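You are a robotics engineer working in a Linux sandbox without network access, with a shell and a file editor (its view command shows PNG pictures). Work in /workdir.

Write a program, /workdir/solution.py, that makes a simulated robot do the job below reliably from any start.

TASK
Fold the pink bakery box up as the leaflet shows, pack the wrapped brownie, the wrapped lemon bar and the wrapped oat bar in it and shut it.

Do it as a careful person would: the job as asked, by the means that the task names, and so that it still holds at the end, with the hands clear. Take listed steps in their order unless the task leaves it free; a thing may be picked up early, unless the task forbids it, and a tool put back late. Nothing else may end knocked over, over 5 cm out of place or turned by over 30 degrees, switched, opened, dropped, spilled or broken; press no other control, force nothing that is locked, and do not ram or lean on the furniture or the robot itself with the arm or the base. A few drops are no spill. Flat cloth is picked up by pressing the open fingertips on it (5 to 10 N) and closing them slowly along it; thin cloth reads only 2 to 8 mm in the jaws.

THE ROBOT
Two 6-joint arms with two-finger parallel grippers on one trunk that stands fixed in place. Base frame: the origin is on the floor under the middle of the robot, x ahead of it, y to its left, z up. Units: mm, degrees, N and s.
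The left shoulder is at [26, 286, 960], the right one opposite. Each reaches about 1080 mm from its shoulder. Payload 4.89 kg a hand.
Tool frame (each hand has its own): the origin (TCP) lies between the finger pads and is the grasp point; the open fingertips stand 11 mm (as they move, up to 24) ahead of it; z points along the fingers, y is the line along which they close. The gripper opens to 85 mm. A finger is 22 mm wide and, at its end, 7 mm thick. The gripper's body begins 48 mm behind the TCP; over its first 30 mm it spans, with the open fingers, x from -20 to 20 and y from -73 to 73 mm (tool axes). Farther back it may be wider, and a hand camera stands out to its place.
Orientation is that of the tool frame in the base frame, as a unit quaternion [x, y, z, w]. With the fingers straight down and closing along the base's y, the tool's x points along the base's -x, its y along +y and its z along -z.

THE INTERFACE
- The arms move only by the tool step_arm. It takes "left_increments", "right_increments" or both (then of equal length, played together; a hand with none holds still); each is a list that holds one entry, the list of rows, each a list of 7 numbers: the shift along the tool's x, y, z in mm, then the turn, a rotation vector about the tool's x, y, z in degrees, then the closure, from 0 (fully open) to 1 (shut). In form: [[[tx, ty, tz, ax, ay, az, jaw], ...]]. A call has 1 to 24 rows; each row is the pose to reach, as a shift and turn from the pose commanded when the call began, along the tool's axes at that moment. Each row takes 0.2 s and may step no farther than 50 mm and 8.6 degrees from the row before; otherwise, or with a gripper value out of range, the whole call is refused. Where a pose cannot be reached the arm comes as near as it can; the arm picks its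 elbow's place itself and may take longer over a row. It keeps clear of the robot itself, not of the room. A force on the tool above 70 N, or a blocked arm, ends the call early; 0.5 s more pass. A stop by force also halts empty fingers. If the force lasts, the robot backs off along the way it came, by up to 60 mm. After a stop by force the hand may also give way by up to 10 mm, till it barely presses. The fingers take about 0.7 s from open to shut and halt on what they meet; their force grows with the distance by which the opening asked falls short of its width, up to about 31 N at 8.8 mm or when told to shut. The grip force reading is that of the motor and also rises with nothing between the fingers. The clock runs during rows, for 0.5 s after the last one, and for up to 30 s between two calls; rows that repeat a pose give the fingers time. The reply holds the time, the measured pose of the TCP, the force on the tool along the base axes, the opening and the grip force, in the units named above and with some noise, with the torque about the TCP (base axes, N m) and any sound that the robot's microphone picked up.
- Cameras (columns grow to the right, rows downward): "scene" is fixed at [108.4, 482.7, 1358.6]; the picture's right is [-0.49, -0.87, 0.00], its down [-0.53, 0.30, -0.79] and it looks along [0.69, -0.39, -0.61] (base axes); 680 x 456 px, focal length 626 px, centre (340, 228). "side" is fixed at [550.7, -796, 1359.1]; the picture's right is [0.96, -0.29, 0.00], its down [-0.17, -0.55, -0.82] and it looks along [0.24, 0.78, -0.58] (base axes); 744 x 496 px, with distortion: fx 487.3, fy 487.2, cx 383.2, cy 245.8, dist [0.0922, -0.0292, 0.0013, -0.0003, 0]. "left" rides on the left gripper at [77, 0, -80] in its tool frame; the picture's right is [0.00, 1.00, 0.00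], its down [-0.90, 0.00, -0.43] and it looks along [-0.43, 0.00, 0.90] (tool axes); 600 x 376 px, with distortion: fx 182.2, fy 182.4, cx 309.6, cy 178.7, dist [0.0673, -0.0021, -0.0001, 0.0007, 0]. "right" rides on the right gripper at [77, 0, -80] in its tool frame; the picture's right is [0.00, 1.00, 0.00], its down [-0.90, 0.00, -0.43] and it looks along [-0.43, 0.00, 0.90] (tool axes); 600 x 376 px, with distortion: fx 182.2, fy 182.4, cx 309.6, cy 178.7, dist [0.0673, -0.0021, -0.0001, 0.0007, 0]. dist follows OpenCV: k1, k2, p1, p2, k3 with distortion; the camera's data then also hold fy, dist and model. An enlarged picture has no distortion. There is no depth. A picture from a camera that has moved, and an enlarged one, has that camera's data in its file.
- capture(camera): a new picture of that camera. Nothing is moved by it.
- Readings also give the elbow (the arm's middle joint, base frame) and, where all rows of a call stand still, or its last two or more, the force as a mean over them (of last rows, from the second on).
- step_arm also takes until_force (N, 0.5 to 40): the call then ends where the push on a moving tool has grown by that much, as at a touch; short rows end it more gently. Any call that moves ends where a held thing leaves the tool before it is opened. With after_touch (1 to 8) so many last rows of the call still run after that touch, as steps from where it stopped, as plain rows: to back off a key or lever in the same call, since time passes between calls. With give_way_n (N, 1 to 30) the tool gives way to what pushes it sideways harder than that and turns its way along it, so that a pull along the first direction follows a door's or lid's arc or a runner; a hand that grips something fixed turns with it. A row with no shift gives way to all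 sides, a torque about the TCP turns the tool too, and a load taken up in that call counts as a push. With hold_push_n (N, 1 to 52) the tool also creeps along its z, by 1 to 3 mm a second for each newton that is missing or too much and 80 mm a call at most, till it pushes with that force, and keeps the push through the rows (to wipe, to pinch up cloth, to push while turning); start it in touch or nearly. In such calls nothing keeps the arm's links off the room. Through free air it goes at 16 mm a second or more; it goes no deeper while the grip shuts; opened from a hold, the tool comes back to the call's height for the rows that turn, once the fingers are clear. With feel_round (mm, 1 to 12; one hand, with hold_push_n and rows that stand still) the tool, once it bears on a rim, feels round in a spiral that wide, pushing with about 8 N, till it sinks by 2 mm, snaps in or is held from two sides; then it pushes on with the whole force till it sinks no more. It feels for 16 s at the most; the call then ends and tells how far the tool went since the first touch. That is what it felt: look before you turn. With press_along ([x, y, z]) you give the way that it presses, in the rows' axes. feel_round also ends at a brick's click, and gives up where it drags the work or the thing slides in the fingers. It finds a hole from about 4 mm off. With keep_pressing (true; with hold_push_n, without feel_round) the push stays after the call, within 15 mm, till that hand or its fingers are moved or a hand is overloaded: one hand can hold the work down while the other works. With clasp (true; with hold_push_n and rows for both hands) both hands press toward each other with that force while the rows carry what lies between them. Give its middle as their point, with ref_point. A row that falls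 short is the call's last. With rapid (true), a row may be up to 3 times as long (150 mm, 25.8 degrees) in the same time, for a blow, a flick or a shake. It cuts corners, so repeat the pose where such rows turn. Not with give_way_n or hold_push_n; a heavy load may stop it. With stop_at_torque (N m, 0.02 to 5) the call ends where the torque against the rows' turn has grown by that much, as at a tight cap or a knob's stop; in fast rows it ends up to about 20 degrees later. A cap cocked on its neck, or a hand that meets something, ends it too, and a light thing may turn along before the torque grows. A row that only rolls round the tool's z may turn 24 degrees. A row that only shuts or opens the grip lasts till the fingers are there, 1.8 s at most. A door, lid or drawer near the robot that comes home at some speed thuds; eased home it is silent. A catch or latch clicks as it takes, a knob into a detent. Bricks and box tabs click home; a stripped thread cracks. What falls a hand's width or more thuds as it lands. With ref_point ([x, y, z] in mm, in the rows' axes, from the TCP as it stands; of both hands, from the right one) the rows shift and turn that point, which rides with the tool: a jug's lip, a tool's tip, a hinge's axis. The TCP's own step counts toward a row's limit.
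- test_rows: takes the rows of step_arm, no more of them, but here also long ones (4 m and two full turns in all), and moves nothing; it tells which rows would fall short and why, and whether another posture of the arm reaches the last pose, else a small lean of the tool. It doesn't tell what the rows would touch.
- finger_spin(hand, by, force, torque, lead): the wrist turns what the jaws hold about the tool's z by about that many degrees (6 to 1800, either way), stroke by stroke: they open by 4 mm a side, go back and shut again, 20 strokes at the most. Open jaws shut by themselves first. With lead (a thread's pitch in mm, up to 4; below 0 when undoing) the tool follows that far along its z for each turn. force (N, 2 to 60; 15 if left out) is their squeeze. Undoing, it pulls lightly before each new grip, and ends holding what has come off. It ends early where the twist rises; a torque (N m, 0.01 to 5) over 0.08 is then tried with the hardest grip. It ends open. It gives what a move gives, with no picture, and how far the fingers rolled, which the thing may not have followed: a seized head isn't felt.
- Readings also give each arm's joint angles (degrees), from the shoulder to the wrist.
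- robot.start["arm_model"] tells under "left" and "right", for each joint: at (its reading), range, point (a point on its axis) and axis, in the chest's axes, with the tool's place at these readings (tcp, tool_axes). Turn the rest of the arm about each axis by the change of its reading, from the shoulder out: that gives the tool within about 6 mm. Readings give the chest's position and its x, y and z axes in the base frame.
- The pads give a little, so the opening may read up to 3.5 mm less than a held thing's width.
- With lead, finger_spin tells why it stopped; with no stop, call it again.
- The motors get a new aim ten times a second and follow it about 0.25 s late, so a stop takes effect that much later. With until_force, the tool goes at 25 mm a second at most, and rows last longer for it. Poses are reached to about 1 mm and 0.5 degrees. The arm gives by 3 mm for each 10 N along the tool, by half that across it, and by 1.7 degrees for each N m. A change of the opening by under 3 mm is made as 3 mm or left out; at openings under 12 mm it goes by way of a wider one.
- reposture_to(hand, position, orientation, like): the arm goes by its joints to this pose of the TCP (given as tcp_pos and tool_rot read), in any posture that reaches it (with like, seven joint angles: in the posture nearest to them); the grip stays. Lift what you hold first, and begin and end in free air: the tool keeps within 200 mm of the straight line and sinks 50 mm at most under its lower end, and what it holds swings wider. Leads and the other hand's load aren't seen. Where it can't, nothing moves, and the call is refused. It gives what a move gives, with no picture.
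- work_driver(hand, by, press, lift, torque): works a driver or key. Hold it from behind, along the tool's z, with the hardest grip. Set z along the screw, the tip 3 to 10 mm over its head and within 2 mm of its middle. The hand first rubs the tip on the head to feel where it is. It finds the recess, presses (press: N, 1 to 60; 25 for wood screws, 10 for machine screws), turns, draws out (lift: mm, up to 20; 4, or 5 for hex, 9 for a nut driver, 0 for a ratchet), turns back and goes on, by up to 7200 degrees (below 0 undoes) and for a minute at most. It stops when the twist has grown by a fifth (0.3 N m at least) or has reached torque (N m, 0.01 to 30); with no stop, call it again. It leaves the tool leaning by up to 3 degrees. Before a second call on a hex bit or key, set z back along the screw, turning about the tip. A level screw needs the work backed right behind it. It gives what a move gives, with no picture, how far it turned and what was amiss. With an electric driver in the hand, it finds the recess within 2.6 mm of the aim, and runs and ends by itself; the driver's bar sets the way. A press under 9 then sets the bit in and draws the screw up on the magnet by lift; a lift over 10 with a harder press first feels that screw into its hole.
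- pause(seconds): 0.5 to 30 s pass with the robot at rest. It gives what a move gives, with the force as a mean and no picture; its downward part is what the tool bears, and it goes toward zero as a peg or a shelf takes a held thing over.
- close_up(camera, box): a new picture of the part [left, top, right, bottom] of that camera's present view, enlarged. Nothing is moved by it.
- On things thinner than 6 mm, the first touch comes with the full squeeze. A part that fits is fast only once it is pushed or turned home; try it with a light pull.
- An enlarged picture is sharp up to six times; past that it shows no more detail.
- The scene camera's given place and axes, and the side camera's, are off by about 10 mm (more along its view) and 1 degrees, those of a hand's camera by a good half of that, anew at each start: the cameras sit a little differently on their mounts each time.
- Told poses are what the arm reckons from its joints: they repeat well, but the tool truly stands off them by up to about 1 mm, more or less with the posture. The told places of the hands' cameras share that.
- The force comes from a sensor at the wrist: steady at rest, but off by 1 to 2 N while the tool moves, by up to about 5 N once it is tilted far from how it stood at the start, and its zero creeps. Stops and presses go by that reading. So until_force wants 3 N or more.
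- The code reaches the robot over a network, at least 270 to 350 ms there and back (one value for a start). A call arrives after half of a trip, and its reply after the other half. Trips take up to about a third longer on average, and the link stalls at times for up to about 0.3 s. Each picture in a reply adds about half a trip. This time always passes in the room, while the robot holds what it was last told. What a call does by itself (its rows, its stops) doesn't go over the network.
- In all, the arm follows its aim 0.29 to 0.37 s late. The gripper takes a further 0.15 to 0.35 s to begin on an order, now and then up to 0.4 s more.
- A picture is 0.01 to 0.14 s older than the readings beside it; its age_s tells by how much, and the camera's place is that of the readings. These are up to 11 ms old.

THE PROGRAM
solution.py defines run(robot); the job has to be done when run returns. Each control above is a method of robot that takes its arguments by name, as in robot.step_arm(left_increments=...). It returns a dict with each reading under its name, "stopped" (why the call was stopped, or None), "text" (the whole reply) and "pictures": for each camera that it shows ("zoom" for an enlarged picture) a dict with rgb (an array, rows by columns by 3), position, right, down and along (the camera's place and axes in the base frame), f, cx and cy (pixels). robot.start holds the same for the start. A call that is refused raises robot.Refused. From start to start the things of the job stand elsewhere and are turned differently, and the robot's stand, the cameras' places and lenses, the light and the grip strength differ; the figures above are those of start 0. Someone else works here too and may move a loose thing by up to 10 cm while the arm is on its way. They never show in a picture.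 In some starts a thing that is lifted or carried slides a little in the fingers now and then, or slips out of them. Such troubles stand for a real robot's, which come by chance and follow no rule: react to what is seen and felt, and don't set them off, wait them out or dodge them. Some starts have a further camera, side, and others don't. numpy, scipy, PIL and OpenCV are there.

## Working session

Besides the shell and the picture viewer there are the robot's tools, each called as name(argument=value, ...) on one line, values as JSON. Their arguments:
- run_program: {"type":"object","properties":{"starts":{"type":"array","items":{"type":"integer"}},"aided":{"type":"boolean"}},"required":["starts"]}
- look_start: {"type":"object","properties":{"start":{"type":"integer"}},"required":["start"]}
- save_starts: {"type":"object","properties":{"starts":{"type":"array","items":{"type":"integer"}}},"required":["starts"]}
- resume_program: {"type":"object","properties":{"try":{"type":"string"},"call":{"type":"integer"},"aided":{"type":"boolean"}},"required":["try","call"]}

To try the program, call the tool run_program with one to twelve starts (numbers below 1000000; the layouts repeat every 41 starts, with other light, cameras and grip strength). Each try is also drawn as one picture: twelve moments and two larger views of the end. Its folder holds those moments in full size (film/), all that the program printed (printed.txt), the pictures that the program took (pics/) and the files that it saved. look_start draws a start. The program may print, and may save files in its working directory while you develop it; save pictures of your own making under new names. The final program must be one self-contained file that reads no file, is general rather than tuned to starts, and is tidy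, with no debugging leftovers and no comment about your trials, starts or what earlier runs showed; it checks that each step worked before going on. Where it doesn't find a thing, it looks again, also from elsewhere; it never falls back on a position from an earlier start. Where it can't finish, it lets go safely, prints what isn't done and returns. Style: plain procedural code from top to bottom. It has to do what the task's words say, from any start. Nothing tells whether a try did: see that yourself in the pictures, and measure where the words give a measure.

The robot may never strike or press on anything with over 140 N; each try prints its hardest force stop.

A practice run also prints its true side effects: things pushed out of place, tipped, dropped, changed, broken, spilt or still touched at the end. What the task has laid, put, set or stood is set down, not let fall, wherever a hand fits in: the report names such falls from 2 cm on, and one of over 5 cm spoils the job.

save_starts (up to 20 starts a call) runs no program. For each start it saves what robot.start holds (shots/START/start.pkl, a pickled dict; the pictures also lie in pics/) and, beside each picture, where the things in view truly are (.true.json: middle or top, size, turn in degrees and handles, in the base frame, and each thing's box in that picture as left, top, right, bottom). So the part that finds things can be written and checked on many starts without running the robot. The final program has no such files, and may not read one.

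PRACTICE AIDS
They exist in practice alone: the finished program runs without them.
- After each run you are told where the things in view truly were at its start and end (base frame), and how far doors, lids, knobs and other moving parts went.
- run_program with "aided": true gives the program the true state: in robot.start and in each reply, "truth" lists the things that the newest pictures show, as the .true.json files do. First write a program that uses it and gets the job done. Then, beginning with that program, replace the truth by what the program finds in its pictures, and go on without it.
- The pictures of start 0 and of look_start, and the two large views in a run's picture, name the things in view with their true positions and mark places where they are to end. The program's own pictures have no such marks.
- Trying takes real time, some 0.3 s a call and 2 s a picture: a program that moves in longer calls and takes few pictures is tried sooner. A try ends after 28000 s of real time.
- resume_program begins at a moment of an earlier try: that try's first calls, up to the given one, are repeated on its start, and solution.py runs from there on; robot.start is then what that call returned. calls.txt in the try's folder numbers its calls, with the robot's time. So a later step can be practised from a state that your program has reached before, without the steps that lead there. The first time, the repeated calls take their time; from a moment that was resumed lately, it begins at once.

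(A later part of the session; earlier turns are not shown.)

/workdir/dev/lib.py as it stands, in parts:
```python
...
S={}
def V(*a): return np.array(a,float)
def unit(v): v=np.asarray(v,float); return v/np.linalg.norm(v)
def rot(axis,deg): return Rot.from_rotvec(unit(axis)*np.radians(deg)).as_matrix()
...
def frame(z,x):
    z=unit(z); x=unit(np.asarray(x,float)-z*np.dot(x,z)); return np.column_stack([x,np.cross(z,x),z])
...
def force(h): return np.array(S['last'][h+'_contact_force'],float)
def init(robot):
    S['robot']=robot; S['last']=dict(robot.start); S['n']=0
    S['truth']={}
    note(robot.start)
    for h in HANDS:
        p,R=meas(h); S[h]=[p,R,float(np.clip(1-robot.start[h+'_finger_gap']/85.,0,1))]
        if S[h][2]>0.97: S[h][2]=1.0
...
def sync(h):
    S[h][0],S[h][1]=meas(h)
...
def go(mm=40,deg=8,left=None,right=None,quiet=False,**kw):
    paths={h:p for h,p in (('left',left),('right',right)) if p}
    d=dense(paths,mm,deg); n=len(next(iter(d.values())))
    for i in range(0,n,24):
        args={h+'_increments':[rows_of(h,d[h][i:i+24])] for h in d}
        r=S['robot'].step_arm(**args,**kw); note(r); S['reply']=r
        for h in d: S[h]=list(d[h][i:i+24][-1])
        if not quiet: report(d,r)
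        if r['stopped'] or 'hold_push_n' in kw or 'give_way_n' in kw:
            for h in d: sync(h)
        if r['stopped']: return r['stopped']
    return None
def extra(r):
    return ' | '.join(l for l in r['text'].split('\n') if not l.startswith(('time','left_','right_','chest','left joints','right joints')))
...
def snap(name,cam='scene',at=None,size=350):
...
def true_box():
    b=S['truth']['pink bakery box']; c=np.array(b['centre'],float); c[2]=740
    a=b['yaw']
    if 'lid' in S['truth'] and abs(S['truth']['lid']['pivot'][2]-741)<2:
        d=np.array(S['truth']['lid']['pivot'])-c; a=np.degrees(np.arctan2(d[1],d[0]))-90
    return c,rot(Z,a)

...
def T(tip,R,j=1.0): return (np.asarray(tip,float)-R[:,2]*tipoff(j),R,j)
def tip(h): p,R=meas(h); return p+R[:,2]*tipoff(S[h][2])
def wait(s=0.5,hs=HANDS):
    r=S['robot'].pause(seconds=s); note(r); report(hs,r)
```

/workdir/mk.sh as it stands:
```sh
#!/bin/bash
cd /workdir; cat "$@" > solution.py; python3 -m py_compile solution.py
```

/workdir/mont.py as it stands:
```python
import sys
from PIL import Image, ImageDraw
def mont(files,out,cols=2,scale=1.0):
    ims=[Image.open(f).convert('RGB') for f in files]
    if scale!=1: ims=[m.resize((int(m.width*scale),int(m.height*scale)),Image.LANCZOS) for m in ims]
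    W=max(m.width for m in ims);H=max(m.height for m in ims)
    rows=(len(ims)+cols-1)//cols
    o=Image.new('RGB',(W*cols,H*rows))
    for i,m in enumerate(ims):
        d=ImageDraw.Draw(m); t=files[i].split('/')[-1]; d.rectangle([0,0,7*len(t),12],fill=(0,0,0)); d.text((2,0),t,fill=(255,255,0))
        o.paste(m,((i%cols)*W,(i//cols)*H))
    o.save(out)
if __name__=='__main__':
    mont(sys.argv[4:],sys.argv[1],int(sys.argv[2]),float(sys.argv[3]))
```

run_program(starts=[14], aided=true)

```text
start 14: the program ran to its end; ended at 49 s after 25 calls; force stops 0; side effects: bake box is still touched; picture: runs/005_start14/film.png
truly, at the start (base frame, mm): pink bakery box middle [758.0, -124.0, 741.0], turned 4.0 degrees; wrapped brownie middle [796.0, -482.0, 749.0], turned -5.0 degrees; pink bakery box inside top [758.0, -122.0, 743.0], turned 4.0 degrees; wrapped lemon bar middle [932.0, -378.0, 749.0], turned 97.0 degrees; wrapped oat bar middle [790.0, 288.0, 749.0], turned 134.0 degrees; pink bakery box left lid wing middle [633.0, 92.0, 741.0], turned to 0.0 degrees (shut 90.0, open 0.0); pink bakery box lid middle [741.0, 97.0, 741.0], turned to 0.0 degrees (shut 90.0, open 0.0); pink bakery box left back ear middle [632.0, -21.0, 741.0], turned to 0.0 degrees (shut 90.0, open 0.0); pink bakery box lid flap middle [733.0, 200.0, 741.0], turned to 0.0 degrees (shut 90.0, open 0.0); pink bakery box back wall middle [749.0, -11.0, 741.0], turned to -0.0 degrees (shut 90.0, open 0.0); pink bakery box left front ear middle [649.0, -245.0, 741.0], turned to -0.0 degrees (shut 90.0, open 0.0); pink bakery box right lid wing middle [848.0, 108.0, 741.0], turned to 0.0 degrees (shut 90.0, open 0.0); pink bakery box inner wall middle [772.0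, -296.0, 741.0], turned to -0.0 degrees (shut 90.0, open 0.0); pink bakery box left side middle [640.0, -133.0, 741.0], turned to 0.0 degrees (shut 90.0, open 0.0); pink bakery box wall top middle [769.0, -267.0, 741.0], turned to -0.0 degrees (shut 90.0, open 0.0); pink bakery box right back ear middle [867.0, -3.0, 741.0], turned to 0.0 degrees (shut 90.0, open 0.0)
truly, at the end (base frame, mm): pink bakery box middle [760.0, -128.0, 741.0], turned 5.0 degrees; wrapped brownie middle [796.0, -482.0, 749.0], turned -5.0 degrees; pink bakery box inside top [760.0, -126.0, 743.0], turned 5.0 degrees; wrapped lemon bar middle [932.0, -378.0, 749.0], turned 97.0 degrees; wrapped oat bar middle [790.0, 288.0, 749.0], turned 134.0 degrees; pink bakery box back wall middle [751.0, -15.0, 741.0], turned to 0.0 degrees (shut 90.0, open 0.0); pink bakery box left side middle [642.0, -137.0, 742.0], turned to 0.1 degrees (shut 90.0, open 0.0); pink bakery box right back ear middle [869.0, -6.0, 742.0], turned to 0.0 degrees (shut 90.0, open 0.0); pink bakery box left front ear middle [652.0, -249.0, 742.0], turned to 0.0 degrees (shut 90.0, open 0.0); pink bakery box right side middle [878.0, -118.0, 742.0], turned to 0.0 degrees (shut 90.0, open 0.0); pink bakery box lid middle [742.0, 93.0, 742.0], turned to -0.0 degrees (shut 90.0, open 0.0); pink bakery box left back ear middle [633.0, -25.0, 742.0], turned to 0.0 degrees (shut 90.0, open 0.0); pink bakery box right lid wing middle [849.0, 105.0, 742.0], turned to 0.0 degrees (shut 90.0, open 0.0); pink bakery box front wall middle [769.0, -241.0, 742.0], turned to -0.0 degrees (shut 90.0, open 0.0); pink bakery box right front ear middle [887.0, -230.0, 742.0], turned to 0.0 degrees (shut 90.0, open 0.0); pink bakery box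 left lid wing middle [635.0, 88.0, 742.0], turned to 0.0 degrees (shut 90.0, open 0.0)
truly, parts that move: pink bakery box left lid wing turns from 90 (shut) to 0 (open) degrees: 0 at the start, 0 to 0 on the way, 0 at the end; pink bakery box lid turns from 90 (shut) to 0 (open) degrees: 0 at the start, 0 to 0 on the way, -0 at the end; pink bakery box left back ear turns from 90 (shut) to 0 (open) degrees: 0 at the start, 0 to 0 on the way, 0 at the end; pink bakery box lid flap turns from 90 (shut) to 0 (open) degrees: 0 at the start, 0 to 0 on the way, 0 at the end; pink bakery box back wall turns from 90 (shut) to 0 (open) degrees: -0 at the start, -0 to -0 on the way, 0 at the end; pink bakery box left front ear turns from 90 (shut) to 0 (open) degrees: -0 at the start, -0 to -0 on the way, 0 at the end; pink bakery box right lid wing turns from 90 (shut) to 0 (open) degrees: 0 at the start, 0 to 0 on the way, 0 at the end; pink bakery box inner wall turns from 90 (shut) to 0 (open) degrees: -0 at the start, -0 to -0 on the way, -0 at the end
open': [90.0, 0.0]}, 'lid flap': {'name': 'pink bakery box lid flap', 'centre': [733.0, 200.0, 741.0], 'handles': [[732.0, 215.0, 741.0]], 'moves': 'turns', 'axis': [1.0, 0.08, 0.0], 'pivot': [735.0, 178.0, 741.0], 'now': 0.0, 'shut_open': [90.0, 0.0]}, 'back wall': {'name': 'pink bakery box back wall', 'centre': [751.0, -15.0, 741.0], 'moves': 'turns', 'axis': [1.0, 0.08, 0.0], 'pivot': [753.0, -41.0, 741.0], 'now': 0.0, 'shut_open': [90.0, 0.0]}, 'left front ear': {'name': 'pink bakery box left front ear', 'centre': [652.0, -249.0, 742.0], 'handles': [[664.0, -271.0, 742.0]], 'moves': 'turns', 'axis': [-1.0, -0.08, 0.0], 'pivot': [648.0, -220.0, 742.0], 'now': 0.0, 'shut_open': [90.0, 0.0]}, 'right lid wing': {'name': 'pink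 bakery box right lid wing', 'centre': [849.0, 105.0, 742.0], 'handles': [[865.0, 119.0, 742.0]], 'moves': 'turns', 'axis': [0.08, -1.0, 0.0], 'pivot': [829.0, 100.0, 741.0], 'now': 0.0, 'shut_open': [90.0, 0.0]}, 'inner wall': {'name': 'pink bakery box inner wall', 'centre': [774.0, -300.0, 742.0], 'handles': [[775.0, -318.0, 742.0]], 'moves': 'turns', 'axis': [-1.0, -0.08, 0.0], 'pivot': [772.0, -273.0, 742.0], 'now': -0.0, 'shut_open': [90.0, 0.0]}, 'left side': {'name': 'pink bakery box left side', 'centre': [642.0, -137.0, 742.0], 'moves': 'turns', 'axis': [-0.08, 1.0, 0.0], 'pivot': [669.0, -135.0, 741.0], 'now': 0.1, 'shut_open': [90.0, 0.0]}, 'wall top': {'name': 'pink bakery box wall top', 'centre': [772.0, -270.0, 742.0], 'moves': 'turns', 'axis': [-1.0, -0.08, 0.0], 'pivot': [771.0, -267.0, 742.0], 'now': 0.0, 'shut_open': [90.0, 0.0]}, 'right back ear': {'name': 'pink bakery box right back ear', 'centre': [869.0, -6.0, 742.0], 'handles': [[863.0, 16.0, 742.0]], 'moves': 'turns', 'axis': [1.0, 0.08, 0.0], 'pivot': [872.0, -35.0, 742.0], 'now': 0.0, 'shut_open': [90.0, 0.0]}, 'right side': {'name': 'pink bakery box right side', 'centre': [878.0, -118.0, 742.0], 'moves': 'turns', 'axis': [0.08, -1.0, 0.0], 'pivot': [851.0, -120.0, 741.0], 'now': 0.0, 'shut_open': [90.0, 0.0]}, 'front wall': {'name': 'pink bakery box front wall', 'centre': [769.0, -241.0, 742.0], 'moves': 'turns', 'axis': [-1.0, -0.08, 0.0], 'pivot': [767.0, -214.0, 742.0], 'now': -0.0, 'shut_open': [90.0, 0.0]}, 'right front ear': {'name': 'pink bakery box right front ear', 'centre': [887.0, -230.0, 742.0], 'handles': [[884.0, -253.0, 742.0]], 'moves': 'turns', 'axis': [-1.0, -0.08, 0.0], 'pivot': [885.0, -201.0, 742.0], 'now': 0.0, 'shut_open': [90.0, 0.0]}}
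```

```bash
cd /workdir; cut -c1-330 runs/005_start14/printed.txt | head -40;   python3 mont.py pics/m.png 3 0.9 runs/005_start14/s*.png
```

```text
[ 758. -124.  740.] [[ 0.99688332 -0.07889005  0.        ]
 [ 0.07889005  0.99688332  0.        ]
 [ 0.          0.          1.        ]]
[2 t=2.3] L p=[781.2, -49.7, 881.3] e=[-1.0, 0.1, 0.4]/0.5 F=[0.9, -0.8, 1.1] g=0.0 R p=[591.3, -176.6, 884.1] e=[-0.4, 0.7, 0.0]/0.2 F=[0.1, 0.2, 0.4] g=0.0  {}
[3 t=3.9] L p=[782.1, -49.8, 776.4] e=[-0.1, 0.0, 0.5]/0.3 F=[1.3, -0.5, 0.9] g=0.0 R p=[596.8, -176.5, 773.7] e=[0.1, 0.4, -0.4]/0.4 F=[-0.5, 0.1, 0.8] g=0.0  {}
[4 t=6.5] L p=[782.3, -49.8, 766.1] e=[0.1, 0.0, 10.2]/0.3 F=[1.4, -0.9, 2.3] g=0.0 stopped in row 8 (left hand): the force on the tool changed by as much as was asked; the commanded pose now lies on the row's line, as far along as the tool got {}
[5 t=8.5] L p=[782.9, -51.4, 764.8] e=[0.6, -1.6, -1.3]/0.2 F=[-1.0, 4.7, 14.3] g=0.0  {}
[7 t=11.6] R p=[596.1, -176.5, 764.1] e=[-0.6, 0.4, 5.0]/0.3 F=[0.9, 1.1, 1.4] g=0.0 stopped in row 8 (right hand): the force on the tool changed by as much as was asked; the commanded pose now lies on the row's line, as far along as the tool got {}
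z0 0.0002411140469575912
[8 t=12.8] R p=[597.2, -176.5, 764.5] e=[0.5, 0.4, -0.2]/0.3 F=[0.5, 0.7, 0.8] g=0.0  {}
[9 t=16.5] R p=[607.9, -176.4, 764.6] e=[-3.7, -0.7, -0.1]/0.3 F=[-0.2, -0.4, -0.7] g=0.0 stopped in row 14 (right hand): the force on the tool changed by as much as was asked; the commanded pose now lies on the row's line, as far along as the tool got {}
[10 t=18.0] L p=[783.7, -52.7, 764.6] e=[0.8, -1.3, -0.2]/0.2 F=[0.5, 3.2, 14.6] g=0.0 R p=[607.7, -176.4, 764.6] e=[-0.2, 0.0, 0.0]/0.0 F=[-0.1, -0.6, -0.4] g=0.0  {}
edge [-154.05982193  -40.32748791    0.50024111]
[11 t=20.0] R p=[608.9, -175.8, 774.1] e=[-0.2, 0.1, 0.1]/0.3 F=[-0.9, 0.2, -0.2] g=0.0  {}
[12 t=22.1] R p=[611.4, -175.6, 783.1] e=[-0.1, 0.1, 0.2]/0.3 F=[0.1, -0.1, -0.1] g=0.0  {}
[13 t=24.1] R p=[615.0, -175.2, 791.4] e=[-0.4, 0.2, 0.0]/0.3 F=[0.2, 0.3, 0.0] g=0.0  {}
[14 t=26.1] R p=[623.5, -174.6, 796.5] e=[-0.3, 0.1, -0.2]/0.3 F=[0.7, -0.1, 0.6] g=0.0  {}
[15 t=28.2] R p=[634.4, -173.6, 797.1] e=[-0.4, 0.3, 0.1]/0.3 F=[-0.2, -0.1, -0.3] g=0.0  {}
[17 t=30.4] R p=[641.0, -173.2, 794.6] e=[-0.5, 0.1, 0.5]/0.3 F=[0.6, 0.1, 0.5] g=0.0  {}
[18 t=31.8] L p=[783.7, -53.3, 764.6] e=[0.8, -1.9, -0.2]/0.2 F=[1.5, 2.3, 15.8] g=0.0 R p=[641.0, -173.1, 794.7] e=[-0.5, 0.2, 0.6]/0.3 F=[0.6, -0.5, 0.5] g=0.0  {}
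[19 t=33.3] R p=[650.9, -172.1, 794.7] e=[-0.6, 0.5, 0.6]/0.3 F=[-0.1, -0.3, -0.7] g=0.0  {}
[20 t=34.7] L p=[783.7, -53.4, 764.6] e=[0.8, -2.0, -0.2]/0.2 F=[1.7, 3.2, 14.5] g=0.0 R p=[650.8, -172.1, 794.6] e=[-0.7, 0.5, 0.5]/0.3 F=[-0.4, -0.3, -0.9] g=0.0  {}
[21 t=36.1] R p=[658.6, -171.6, 794.2] e=[-0.4, 0.4, 0.1]/0.2 F=[-0.4, 0.3, -0.2] g=0.0  {}
[22 t=37.4] L p=[783.7, -53.6, 764.6] e=[0.8, -2.2, -0.2]/0.2 F=[1.7, 2.8, 14.2] g=0.0 R p=[658.5, -171.6, 794.3] e=[-0.5, 0.4, 0.2]/0.3 F=[-0.5, 0.5, -0.3] g=0.0  {}
[23 t=40.8] R p=[591.3, -176.4, 793.7] e=[-0.4, 0.9, -0.4]/0.3 F=[0.2, -0.6, 0.8] g=0.0  {}
[24 t=42.7] L p=[783.8, -53.6, 764.5] e=[0.9, -2.2, -0.3]/0.2 F=[0.6, 1.2, 16.1] g=0.0 R p=[591.4, -176.4, 793.6] e=[-0.3, 0.9, -0.5]/0.3 F=[0.4, -0.3, 0.4] g=0.0  {}
[25 t=48.6] L p=[783.8, -53.7, 764.5] e=[0.9, -2.3, -0.3]/0.2 F=[0.8, 1.0, 15.9] g=0.0 R p=[591.4, -176.4, 793.6] e=[-0.3, 0.9, -0.5]/0.3 F=[0.2, -0.3, 0.4] g=0.0  {}
{'pink bakery box': {'name': 'pink bakery box', 'centre': [760.0, -128.0, 741.0], 'size': [183.0, 173.0, 3.0], 'yaw': 5.0, 'tilt': 0, 'foot_top_z': [740.0, 743.0]}, 'wrapped brownie': {'name': 'wrapped brownie', 'centre': [796.0, -482.0, 749.0], 'size': [100.0, 40.0, 18.0], 'yaw': -5.0, 'tilt': 0, 'foot_top_z': [740.0, 758.0]}, 
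```

View /workdir/pics/m.png

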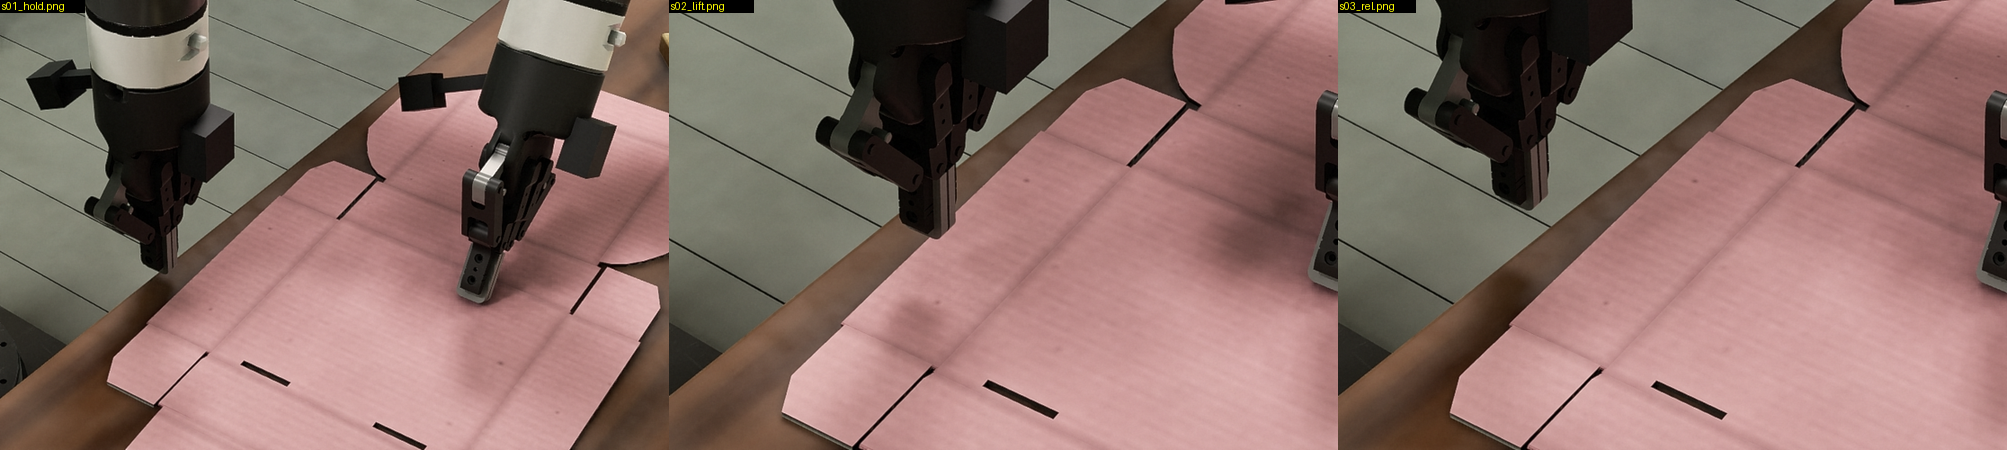

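```bash
cd /workdir; cat > dev/e2.py <<'EOF'
def run(robot):
    init(robot); t0=time.time()
    c,B=true_box(); print(c,B)
    W=lambda u,v,z: c+B@V(u,v,z)
    Rd=B@frame(-Z,-X)
    Rl=B@rot(Y,15)@frame(-Z,-X)
    go(left=[T(W(40,0,120),Rl,0)],right=[T(W(-170,-10,120),Rd)])
    go(left=[T(W(40,0,15),Rl,0)],right=[T(W(-165,-10,10),Rd)])
    go(left=[T(W(40,0,-5),Rl,0)],mm=2,until_force=4)
    go(left=[(None,None,0)]*5,hold_push_n=20,keep_pressing=True)
    snap('hold','side',W(-60,0,50),450)
    print(time.time()-t0)
    go(right=[T(W(-165,-10,0.8),Rd)])
    go(right=[T(W(-150,-10,0.8),Rd)],mm=1,until_force=4)
    wait(.5)
    e=B.T@(tip('right')-c); print('edge',e)
    u0=e[0]; z0=0
    for k in range(3):
        go(right=[T(W(u0+0.5*(k+1),-10,0.8),Rd)]*3)
        if force('right')[0]<-4: break
    u0+=0.5*(k+1)
    for a0,a1 in ((0,10),(10,20),(20,30),(30,45),(45,60)):
        go(right=[T(W(u0+53.3*(1-np.cos(np.radians(a))),-10,z0+0.8+53.3*np.sin(np.radians(a))*(1 if a<30 else 1-(a-30)/100)),Rd) for a in np.linspace(a0,a1,6)[1:]])
    snap('lift','side',W(-100,-10,30),300)
    for u in (-120,-110,-102.5):
        go(right=[T(W(u,-10,30),Rd)],mm=4)
    go(right=[T(W(-170,-10,30),Rd)],mm=6)
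    wait(1)
    snap('rel','side',W(-100,-10,30),300)
    print(time.time()-t0)
EOF
./mk.sh dev/lib.py dev/e2.py
```

```text
(no output)
```

run_program(starts=[14], aided=true)

```text
start 14: the program ran to its end; ended at 42 s after 23 calls; force stops 0; side effects: bake box is still touched; bake box back is still touched; picture: runs/006_start14/film.png
truly, at the start (base frame, mm): pink bakery box middle [758.0, -124.0, 741.0], turned 4.0 degrees; wrapped brownie middle [796.0, -482.0, 749.0], turned -5.0 degrees; pink bakery box inside top [758.0, -122.0, 743.0], turned 4.0 degrees; wrapped lemon bar middle [932.0, -378.0, 749.0], turned 97.0 degrees; wrapped oat bar middle [790.0, 288.0, 749.0], turned 134.0 degrees; pink bakery box left lid wing middle [633.0, 92.0, 741.0], turned to 0.0 degrees (shut 90.0, open 0.0); pink bakery box lid middle [741.0, 97.0, 741.0], turned to 0.0 degrees (shut 90.0, open 0.0); pink bakery box left back ear middle [632.0, -21.0, 741.0], turned to 0.0 degrees (shut 90.0, open 0.0); pink bakery box lid flap middle [733.0, 200.0, 741.0], turned to 0.0 degrees (shut 90.0, open 0.0); pink bakery box back wall middle [749.0, -11.0, 741.0], turned to -0.0 degrees (shut 90.0, open 0.0); pink bakery box left front ear middle [649.0, -245.0, 741.0], turned to -0.0 degrees (shut 90.0, open 0.0); pink bakery box right lid wing middle [848.0, 108.0, 741.0], turned to 0.0 degrees (shut 90.0, open 0.0); pink bakery box inner wall middle [772.0, -296.0, 741.0], turned to -0.0 degrees (shut 90.0, open 0.0); pink bakery box left side middle [640.0, -133.0, 741.0], turned to 0.0 degrees (shut 90.0, open 0.0); pink bakery box wall top middle [769.0, -267.0, 741.0], turned to -0.0 degrees (shut 90.0, open 0.0); pink bakery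 box right back ear middle [867.0, -3.0, 741.0], turned to 0.0 degrees (shut 90.0, open 0.0)
truly, at the end (base frame, mm): pink bakery box middle [758.0, -124.0, 741.0], turned 4.0 degrees; wrapped brownie middle [796.0, -482.0, 749.0], turned -5.0 degrees; pink bakery box inside top [758.0, -122.0, 743.0], turned 4.0 degrees; wrapped lemon bar middle [932.0, -378.0, 749.0], turned 97.0 degrees; wrapped oat bar middle [790.0, 288.0, 749.0], turned 134.0 degrees; pink bakery box back wall middle [749.0, -11.0, 741.0], turned to 0.0 degrees (shut 90.0, open 0.0); pink bakery box left side middle [640.0, -133.0, 742.0], turned to 0.0 degrees (shut 90.0, open 0.0); pink bakery box right side middle [876.0, -115.0, 741.0], turned to 0.0 degrees (shut 90.0, open 0.0); pink bakery box left front ear middle [649.0, -246.0, 742.0], turned to -0.0 degrees (shut 90.0, open 0.0); pink bakery box right back ear middle [867.0, -3.0, 741.0], turned to 0.0 degrees (shut 90.0, open 0.0); pink bakery box left back ear middle [632.0, -21.0, 741.0], turned to 0.0 degrees (shut 90.0, open 0.0); pink bakery box front wall middle [767.0, -237.0, 742.0], turned to -0.0 degrees (shut 90.0, open 0.0); pink bakery box lid middle [741.0, 96.0, 741.0], turned to 0.0 degrees (shut 90.0, open 0.0); pink bakery box right front ear middle [885.0, -227.0, 742.0], turned to -0.0 degrees (shut 90.0, open 0.0); pink bakery box wall top middle [769.0, -267.0, 742.0], turned to -0.0 degrees (shut 90.0, open 0.0); pink bakery box right lid wing middle [848.0, 108.0, 741.0], turned to 0.0 degrees (shut 90.0, open 0.0)
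truly, parts that move: pink bakery box left lid wing turns from 90 (shut) to 0 (open) degrees: 0 at the start, 0 to 0 on the way, 0 at the end; pink bakery box lid turns from 90 (shut) to 0 (open) degrees: 0 at the start, 0 to 0 on the way, 0 at the end; pink bakery box left back ear turns from 90 (shut) to 0 (open) degrees: 0 at the start, 0 to 0 on the way, 0 at the end; pink bakery box lid flap turns from 90 (shut) to 0 (open) degrees: 0 at the start, 0 to 0 on the way, 0 at the end; pink bakery box back wall turns from 90 (shut) to 0 (open) degrees: -0 at the start, -0 to -0 on the way, 0 at the end; pink bakery box left front ear turns from 90 (shut) to 0 (open) degrees: -0 at the start, -0 to -0 on the way, -0 at the end; pink bakery box right lid wing turns from 90 (shut) to 0 (open) degrees: 0 at the start, 0 to 0 on the way, 0 at the end; pink bakery box inner wall turns from 90 (shut) to 0 (open) degrees: -0 at the start, -0 to -0 on the way, -0 at the end
      ]
 [ 0.07889005  0.99688332  0.        ]
 [ 0.          0.          1.        ]]
[2 t=2.3] L p=[768.0, -74.3, 898.7] e=[-32.8, 46.3, 27.8]/3.4 F=[0.3, 0.7, 0.6] g=85.1 R p=[589.3, -174.7, 902.6] e=[-0.0, -27.3, 18.5]/0.8 F=[0.4, 0.0, 0.0] g=0.0 left hand out of reach, approached as far as the arm can: row 7 (row 7: joint 3 at its end (1 is at the shoulder); short by 25.0 mm and 1.0 degrees) {}
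[3 t=4.1] L p=[773.3, -73.5, 794.7] e=[-27.5, 47.1, 28.8]/3.3 F=[0.4, 0.2, 1.2] g=85.1 R p=[593.7, -175.2, 793.8] e=[-0.6, -28.2, 19.7]/0.8 F=[0.3, -0.1, 0.8] g=0.0  {}
[4 t=7.1] L p=[774.3, -74.1, 774.3] e=[-26.5, 46.5, 28.4]/3.4 F=[0.2, 0.0, 0.5] g=85.1  {}
[5 t=9.0] L p=[771.0, -74.0, 755.3] e=[-29.8, 46.6, 9.4]/3.9 F=[0.9, 1.5, 16.5] g=85.6  {}
16.42041277885437
[7 t=10.9] R p=[593.7, -175.3, 784.8] e=[-0.6, -28.3, 19.9]/0.8 F=[0.6, 0.1, 0.3] g=0.0  {}
[8 t=14.9] R p=[608.8, -173.7, 784.6] e=[-0.5, -27.9, 19.7]/0.8 F=[-0.1, 0.1, -0.4] g=0.0  {}
[9 t=16.2] L p=[771.0, -74.1, 755.3] e=[0.0, -0.1, 0.0]/0.2 F=[0.1, 1.7, 19.0] g=85.6 R p=[608.8, -173.8, 784.7] e=[-0.5, -28.0, 19.8]/0.8 F=[-0.4, 0.1, -0.6] g=0.0  {}
edge [-152.65928608  -37.77805276   20.60019297]
[10 t=17.8] R p=[607.0, -174.0, 784.8] e=[-0.1, -28.0, 19.9]/0.8 F=[-0.4, 0.1, 0.1] g=0.0  {}
[11 t=19.3] R p=[607.0, -174.0, 784.8] e=[-0.6, -28.1, 19.9]/0.8 F=[-0.3, 0.3, -0.1] g=0.0  {}
[12 t=20.9] R p=[607.4, -173.9, 784.3] e=[-0.7, -28.0, 19.4]/0.8 F=[-0.1, 1.1, -0.4] g=0.0  {}
[13 t=22.9] R p=[607.8, -174.2, 794.2] e=[-1.1, -28.4, 20.0]/0.8 F=[-0.4, -0.2, -1.2] g=0.0  {}
[14 t=24.9] R p=[610.8, -174.3, 803.0] e=[-0.5, -28.7, 19.9]/0.8 F=[0.3, -0.4, -0.1] g=0.0  {}
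[15 t=26.8] R p=[614.7, -173.6, 811.8] e=[-0.5, -28.3, 20.2]/0.8 F=[0.2, 0.7, -0.4] g=0.0  {}
[16 t=28.8] R p=[622.8, -173.2, 816.7] e=[-0.9, -28.5, 19.8]/0.8 F=[0.3, 0.1, 0.2] g=0.0  {}
[17 t=30.8] R p=[633.9, -172.4, 817.3] e=[-0.8, -28.6, 20.1]/0.8 F=[-0.4, -0.3, 0.4] g=0.0  {}
[19 t=33.0] R p=[638.4, -171.9, 813.4] e=[-0.8, -28.5, 19.3]/0.8 F=[-0.8, 0.4, 0.3] g=0.0  {}
[20 t=34.5] R p=[648.6, -171.6, 814.1] e=[-0.5, -29.0, 20.0]/0.8 F=[0.7, 0.4, -0.3] g=0.0  {}
[21 t=36.0] R p=[655.8, -170.6, 813.9] e=[-0.8, -28.5, 19.8]/0.8 F=[-0.4, -0.4, 0.1] g=0.0  {}
[22 t=39.3] R p=[589.3, -175.3, 813.7] e=[-0.0, -27.9, 19.6]/0.8 F=[0.5, 0.8, -0.6] g=0.0  {}
[23 t=41.3] L p=[771.0, -74.3, 755.2] e=[0.0, -0.3, -0.1]/0.2 F=[-0.4, 1.8, 20.9] g=85.6 R p=[589.0, -175.3, 814.1] e=[-0.3, -27.9, 20.0]/0.8 F=[0.3, 0.6, -1.0] g=0.0  {}
103.79434967041016
```

```bash
cd /workdir; cat > last.sh <<'EOF'
#!/bin/bash
# show last run
cd /workdir; d=$(ls -d runs/*/ | sort | tail -1); echo $d; cut -c1-${W:-330} $d/printed.txt | tail -${1:-60}; ls $d/s*.png >/dev/null 2>&1 && python3 mont.py pics/m.png ${2:-3} ${3:-0.85} $d/s[0-9]*.png
EOF
chmod +x last.sh; ./last.sh
```

```text
runs/006_start14/
[ 758. -124.  740.] [[ 0.99688332 -0.07889005  0.        ]
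 [ 0.07889005  0.99688332  0.        ]
 [ 0.          0.          1.        ]]
[2 t=2.3] L p=[768.0, -74.3, 898.7] e=[-32.8, 46.3, 27.8]/3.4 F=[0.3, 0.7, 0.6] g=85.1 R p=[589.3, -174.7, 902.6] e=[-0.0, -27.3, 18.5]/0.8 F=[0.4, 0.0, 0.0] g=0.0 left hand out of reach, approached as far as the arm can: row 7 (row 7: joint 3 at its end (1 is at the shoulder); short by 25.0 mm and 1.0 degrees) {}
[3 t=4.1] L p=[773.3, -73.5, 794.7] e=[-27.5, 47.1, 28.8]/3.3 F=[0.4, 0.2, 1.2] g=85.1 R p=[593.7, -175.2, 793.8] e=[-0.6, -28.2, 19.7]/0.8 F=[0.3, -0.1, 0.8] g=0.0  {}
[4 t=7.1] L p=[774.3, -74.1, 774.3] e=[-26.5, 46.5, 28.4]/3.4 F=[0.2, 0.0, 0.5] g=85.1  {}
[5 t=9.0] L p=[771.0, -74.0, 755.3] e=[-29.8, 46.6, 9.4]/3.9 F=[0.9, 1.5, 16.5] g=85.6  {}
16.42041277885437
[7 t=10.9] R p=[593.7, -175.3, 784.8] e=[-0.6, -28.3, 19.9]/0.8 F=[0.6, 0.1, 0.3] g=0.0  {}
[8 t=14.9] R p=[608.8, -173.7, 784.6] e=[-0.5, -27.9, 19.7]/0.8 F=[-0.1, 0.1, -0.4] g=0.0  {}
[9 t=16.2] L p=[771.0, -74.1, 755.3] e=[0.0, -0.1, 0.0]/0.2 F=[0.1, 1.7, 19.0] g=85.6 R p=[608.8, -173.8, 784.7] e=[-0.5, -28.0, 19.8]/0.8 F=[-0.4, 0.1, -0.6] g=0.0  {}
edge [-152.65928608  -37.77805276   20.60019297]
[10 t=17.8] R p=[607.0, -174.0, 784.8] e=[-0.1, -28.0, 19.9]/0.8 F=[-0.4, 0.1, 0.1] g=0.0  {}
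[11 t=19.3] R p=[607.0, -174.0, 784.8] e=[-0.6, -28.1, 19.9]/0.8 F=[-0.3, 0.3, -0.1] g=0.0  {}
[12 t=20.9] R p=[607.4, -173.9, 784.3] e=[-0.7, -28.0, 19.4]/0.8 F=[-0.1, 1.1, -0.4] g=0.0  {}
[13 t=22.9] R p=[607.8, -174.2, 794.2] e=[-1.1, -28.4, 20.0]/0.8 F=[-0.4, -0.2, -1.2] g=0.0  {}
[14 t=24.9] R p=[610.8, -174.3, 803.0] e=[-0.5, -28.7, 19.9]/0.8 F=[0.3, -0.4, -0.1] g=0.0  {}
[15 t=26.8] R p=[614.7, -173.6, 811.8] e=[-0.5, -28.3, 20.2]/0.8 F=[0.2, 0.7, -0.4] g=0.0  {}
[16 t=28.8] R p=[622.8, -173.2, 816.7] e=[-0.9, -28.5, 19.8]/0.8 F=[0.3, 0.1, 0.2] g=0.0  {}
[17 t=30.8] R p=[633.9, -172.4, 817.3] e=[-0.8, -28.6, 20.1]/0.8 F=[-0.4, -0.3, 0.4] g=0.0  {}
[19 t=33.0] R p=[638.4, -171.9, 813.4] e=[-0.8, -28.5, 19.3]/0.8 F=[-0.8, 0.4, 0.3] g=0.0  {}
[20 t=34.5] R p=[648.6, -171.6, 814.1] e=[-0.5, -29.0, 20.0]/0.8 F=[0.7, 0.4, -0.3] g=0.0  {}
[21 t=36.0] R p=[655.8, -170.6, 813.9] e=[-0.8, -28.5, 19.8]/0.8 F=[-0.4, -0.4, 0.1] g=0.0  {}
[22 t=39.3] R p=[589.3, -175.3, 813.7] e=[-0.0, -27.9, 19.6]/0.8 F=[0.5, 0.8, -0.6] g=0.0  {}
[23 t=41.3] L p=[771.0, -74.3, 755.2] e=[0.0, -0.3, -0.1]/0.2 F=[-0.4, 1.8, 20.9] g=85.6 R p=[589.0, -175.3, 814.1] e=[-0.3, -27.9, 20.0]/0.8 F=[0.3, 0.6, -1.0] g=0.0  {}
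103.79434967041016
```

View /workdir/pics/m.png

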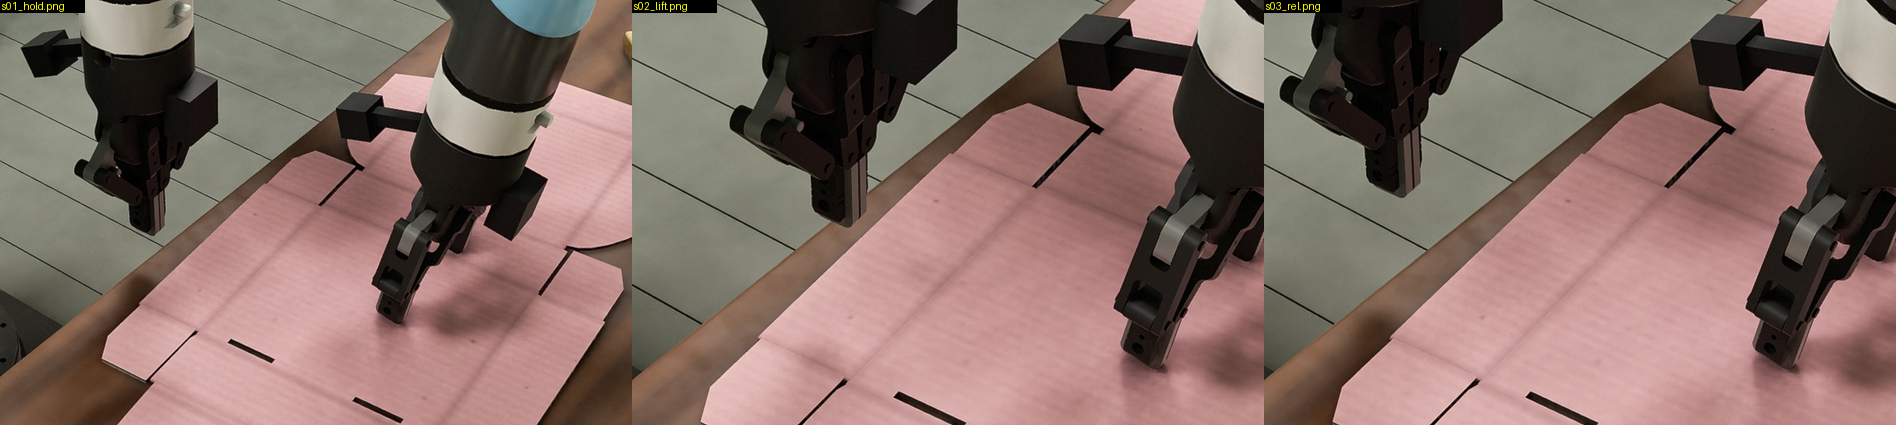

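```bash
cd /workdir; cat > dev/kin.py <<'EOF'
JOINTS=(0,1,3,4,5,6)
def fk(h,q):
    m=S['model'][h]; R=np.eye(3); t=np.zeros(3); pts=[]; axs=[]
    for k,i in enumerate(JOINTS):
        p=np.array(m['point'][i]); a=unit(m['axis'][i])
        pts.append(R@p+t+S['chest']); axs.append(R@a)
        Ri=rot(a,q[k]-m['at'][i])
        t=t+R@(p-Ri@p); R=R@Ri
    return R@np.array(m['tcp'])+t+S['chest'],R@np.array(m['tool_axes']).T,np.array(pts),np.array(axs)
def ik(h,p,R,q):
    q=np.array(q,float)
    for _ in range(60):
        pc,Rc,pts,axs=fk(h,q)
        e=np.r_[p-pc,200*Rot.from_matrix(R@Rc.T).as_rotvec()]
        if np.linalg.norm(e)<0.05: break
        J=np.vstack([np.cross(axs,pc-pts).T,200*axs.T])
        dq=np.degrees(np.linalg.solve(J.T@J+25*np.eye(6),J.T@e))
        q+=dq*min(1,15/np.abs(dq).max())
    return q,np.linalg.norm(e)
def joints(h): return [S['last'][h+'_joint angles'][i] for i in JOINTS]
EOF
python3 - <<'EOF'
s=open('/workdir/dev/lib.py').read()
s=s.replace("    S['truth']={}\n","    S['truth']={}; S['model']=robot.start.get('arm_model'); S['chest']=np.array(robot.start['chest position'])\n")
s=s.replace("""        if r['stopped'] or 'hold_push_n' in kw or 'give_way_n' in kw:
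            for h in d: sync(h)
""","""        short='out of reach' in r['text'] or 'approached' in r['text']
        if r['stopped'] or short or 'hold_push_n' in kw or 'give_way_n' in kw:
            for h in d: sync(h)
        if short: raise RuntimeError('short: '+extra(r))
""")
open('/workdir/dev/lib.py','w').write(s)
EOF
cat > off.py <<'EOF'
import pickle
exec(open('/workdir/dev/lib.py').read()); exec(open('/workdir/dev/kin.py').read())
class Fake: pass
def load(s):
    f=Fake(); f.start=pickle.load(open(f'/workdir/shots/{s}/start.pkl','rb')); init(f); return f
EOF
python3 - <<'EOF'
exec(open('/workdir/off.py').read())
load(14)
print(fk('left',[-6.9, 8.2,102.6, 110.8, 89.9, -6.9])[:2])
print(fk('right',[-10.5, 24.0, 97.8, 121.7, 90.2, -10.6])[:2])
Rd=frame(-Z,-X)
for lean,nm in ((np.eye(3),'vert'),(rot(X,-30),'+y30'),(rot(Y,-30),'-x30'),(rot(Y,20),'+x20'),(rot(X,20),'-y20'),(rot(X,-60),'+y60'),(rot(X,-85),'+y85')):
    print(nm)
    for x in (900,850,800,750,700,650,600,550):
        o=''
        for y in (300,200,100,0,-100,-200,-300):
            p,R,_=T(V(x,y,745),lean@Rd)
            q,e=ik('left',p,R,joints('left'))
            o+=f' {q[2]:4.0f}/{q[4]:4.0f}' if e<1 else '     -    '
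        print(x,o)
EOF
```

```text
(array([599.49391858, 349.75825343, 999.50823391]), array([[-1.00000019e+00,  2.35779626e-05,  1.74466960e-04],
       [ 2.34487651e-05,  9.99998834e-01, -1.65572383e-03],
       [-1.74706032e-04, -1.65551982e-03, -9.99998774e-01]]))
(array([ 679.88720096, -399.54112968,  899.56694938]), array([[-0.99999686, -0.0017083 , -0.00232939],
       [-0.00169631,  0.99999957, -0.00310036],
       [ 0.00233363, -0.00309596, -0.99999924]]))
vert
900    50/  90   43/  90   29/  90     -         -         -         -    
850    65/  90   59/  90   49/  90   32/  90     -         -         -    
800    77/  90   72/  90   63/  90   50/  90   26/  90     -         -    
750    88/  90   83/  90   75/  90   63/  90   45/  90     -         -    
700    97/  90   92/  90   85/  90   73/  90   58/  90   33/  90     -    
650   107/  90  101/  90   94/  90   83/  90   68/  90   48/  90     -    
600   115/  90  110/  90  102/  90   91/  90   77/  90   59/  90   29/  90
550   123/  90  118/  90  110/  90   99/  90   85/  90   67/  90   42/  90
+y30
900    53/  61   52/  60   47/  60   36/  61    5/  61     -         -    
850    67/  61   66/  60   62/  60   53/  61   39/  61     -         -    
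800    79/  61   78/  60   74/  60   67/  61   55/  62   35/  63     -    
750    90/  61   89/  60   85/  60   78/  61   67/  62   51/  63   23/  65
700   100/  61   99/  60   95/  60   88/  61   77/  62   63/  64   42/  65
650   109/  61  108/  60  104/  60   97/  61   87/  62   73/  64   54/  66
600   117/  61  117/  60  112/  60  105/  61   95/  63   82/  65   64/  67
550   126/  61  125/  60  120/  60  113/  61  102/  63   89/  65   73/  67
-x30
900    82/  89   76/  93   68/  97   55/ 100   35/ 103     -         -    
850    92/  89   87/  94   79/  98   67/ 101   51/ 104   21/ 107     -    
800   101/  89   96/  94   88/  98   77/ 102   62/ 105   40/ 107     -    
750   110/  89  105/  94   97/  99   86/ 103   72/ 106   53/ 108   17/ 110
700   119/  89  113/  95  105/ 100   94/ 104   81/ 107   63/ 109   36/ 111
650   127/  89  121/  95  113/ 100  102/ 105   88/ 108   71/ 110   47/ 112
600   134/  89  128/  96  119/ 101  108/ 106   94/ 109   78/ 111   56/ 113
550   142/  89  135/  96  126/ 102  114/ 107  100/ 110   84/ 112   63/ 114
+x20
900      -         -         -         -         -         -         -    
850    31/  90   18/  88     -         -         -         -         -    
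800    51/  90   44/  88   30/  86     -         -         -         -    
750    65/  90   60/  88   50/  86   32/  83     -         -         -    
700    77/  90   72/  88   63/  85   50/  83   27/  81     -         -    
650    88/  90   83/  88   75/  85   63/  83   45/  81    0/  79     -    
600    98/  90   93/  87   85/  85   74/  82   58/  80   34/  78     -    
550   107/  90  102/  87   94/  84   83/  82   69/  80   48/  78     -    
-y20
900    44/ 110   31/ 110     -         -         -         -         -    
850    60/ 110   50/ 110   34/ 109     -         -         -         -    
800    73/ 110   64/ 109   51/ 109   28/ 108     -         -         -    
750    83/ 110   75/ 109   64/ 109   46/ 108    7/ 107     -         -    
700    93/ 110   85/ 109   74/ 108   59/ 107   35/ 106     -         -    
650   102/ 110   94/ 109   84/ 108   69/ 107   49/ 106     -         -    
600   111/ 110  103/ 109   92/ 108   78/ 107   60/ 105   31/ 104     -    
550   119/ 110  110/ 109   99/ 108   86/ 106   68/ 105   44/ 104     -    
+y60
900    48/  34   52/  31   51/  30   44/  30   29/  32     -         -    
850    63/  34   66/  32   65/  30   60/  30   49/  32   28/  34     -    
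800    75/  35   78/  32   77/  30   72/  30   63/  32   47/  35   17/  38
750    85/  36   89/  32   88/  30   83/  30   74/  32   60/  35   39/  39
700    95/  36   98/  32   98/  30   93/  30   84/  33   71/  36   53/  40
650   104/  37  107/  33  107/  30  102/  30   93/  33   80/  37   64/  41
600   112/  39  116/  33  115/  30  110/  30  101/  33   88/  38   72/  42
550   120/  40  124/  34  124/  30  118/  31  108/  34   95/  39   80/  44
+y85
900      -       24/  13   38/   7   35/   5     -         -         -    
850    38/  21   47/  14   55/   8   53/   5    0/  10     -         -    
800    55/  22   62/  15   68/   8   66/   5   37/  10     -         -    
750    68/  23   74/  16   79/   8   77/   5   52/  11   29/  18     -    
700    79/  25   85/  17   89/   9   86/   5   64/  12   47/  19   18/  26
650    89/  27   94/  18   99/   9   95/   5   74/  12   59/  20   39/  28
600    99/  29  103/  20  107/  10  103/   5   83/  13   69/  22   52/  30
550   107/  32  112/  22  115/  11  110/   6   90/  14   77/  24   62/  32
```

```bash
cd /workdir; cat > dev/e2.py <<'EOF'
def run(robot):
    init(robot); t0=time.time()
    c,B=true_box()
    W=lambda u,v,z: c+B@V(u,v,z)
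    Rd=B@frame(-Z,-X)
    Rl=Rd
    go(left=[T(W(20,25,120),Rl,0)],right=[T(W(-170,0,120),Rd)])
    go(left=[T(W(20,25,8),Rl,0)],right=[T(W(-160,0,0.8),Rd)])
    go(left=[(None,None,0)]*5,hold_push_n=20,keep_pressing=True)
    snap('hold','side',W(-60,0,50),450)
    go(right=[T(W(-150,0,0.8),Rd)],mm=1,until_force=4)
    e=B.T@(tip('right')-c); print('edge',e)
    u0=e[0]; z0=0
    for k in range(4):
        go(right=[T(W(u0+0.5*(k+1),0,0.8),Rd)]*3)
        if force('right')[0]<-4: break
    u0+=0.5*(k+1)
    for a0,a1 in ((0,10),(10,20),(20,30),(30,45),(45,60)):
        go(right=[T(W(u0+53.3*(1-np.cos(np.radians(a))),0,z0+0.8+53.3*np.sin(np.radians(a))*(1 if a<30 else 1-(a-30)/100)),Rd) for a in np.linspace(a0,a1,4)[1:]])
    snap('lift','side',W(-100,0,30),300)
    for u in (-120,-102.5):
        go(right=[T(W(u,0,30),Rd)],mm=4)
    go(right=[T(W(-170,0,30),Rd)],mm=10)
    snap('rel','side',W(-100,0,30),300)
    wait(1)
    print(time.time()-t0)
EOF
./mk.sh dev/lib.py dev/kin.py dev/e2.py
```

```text
(no output)
```

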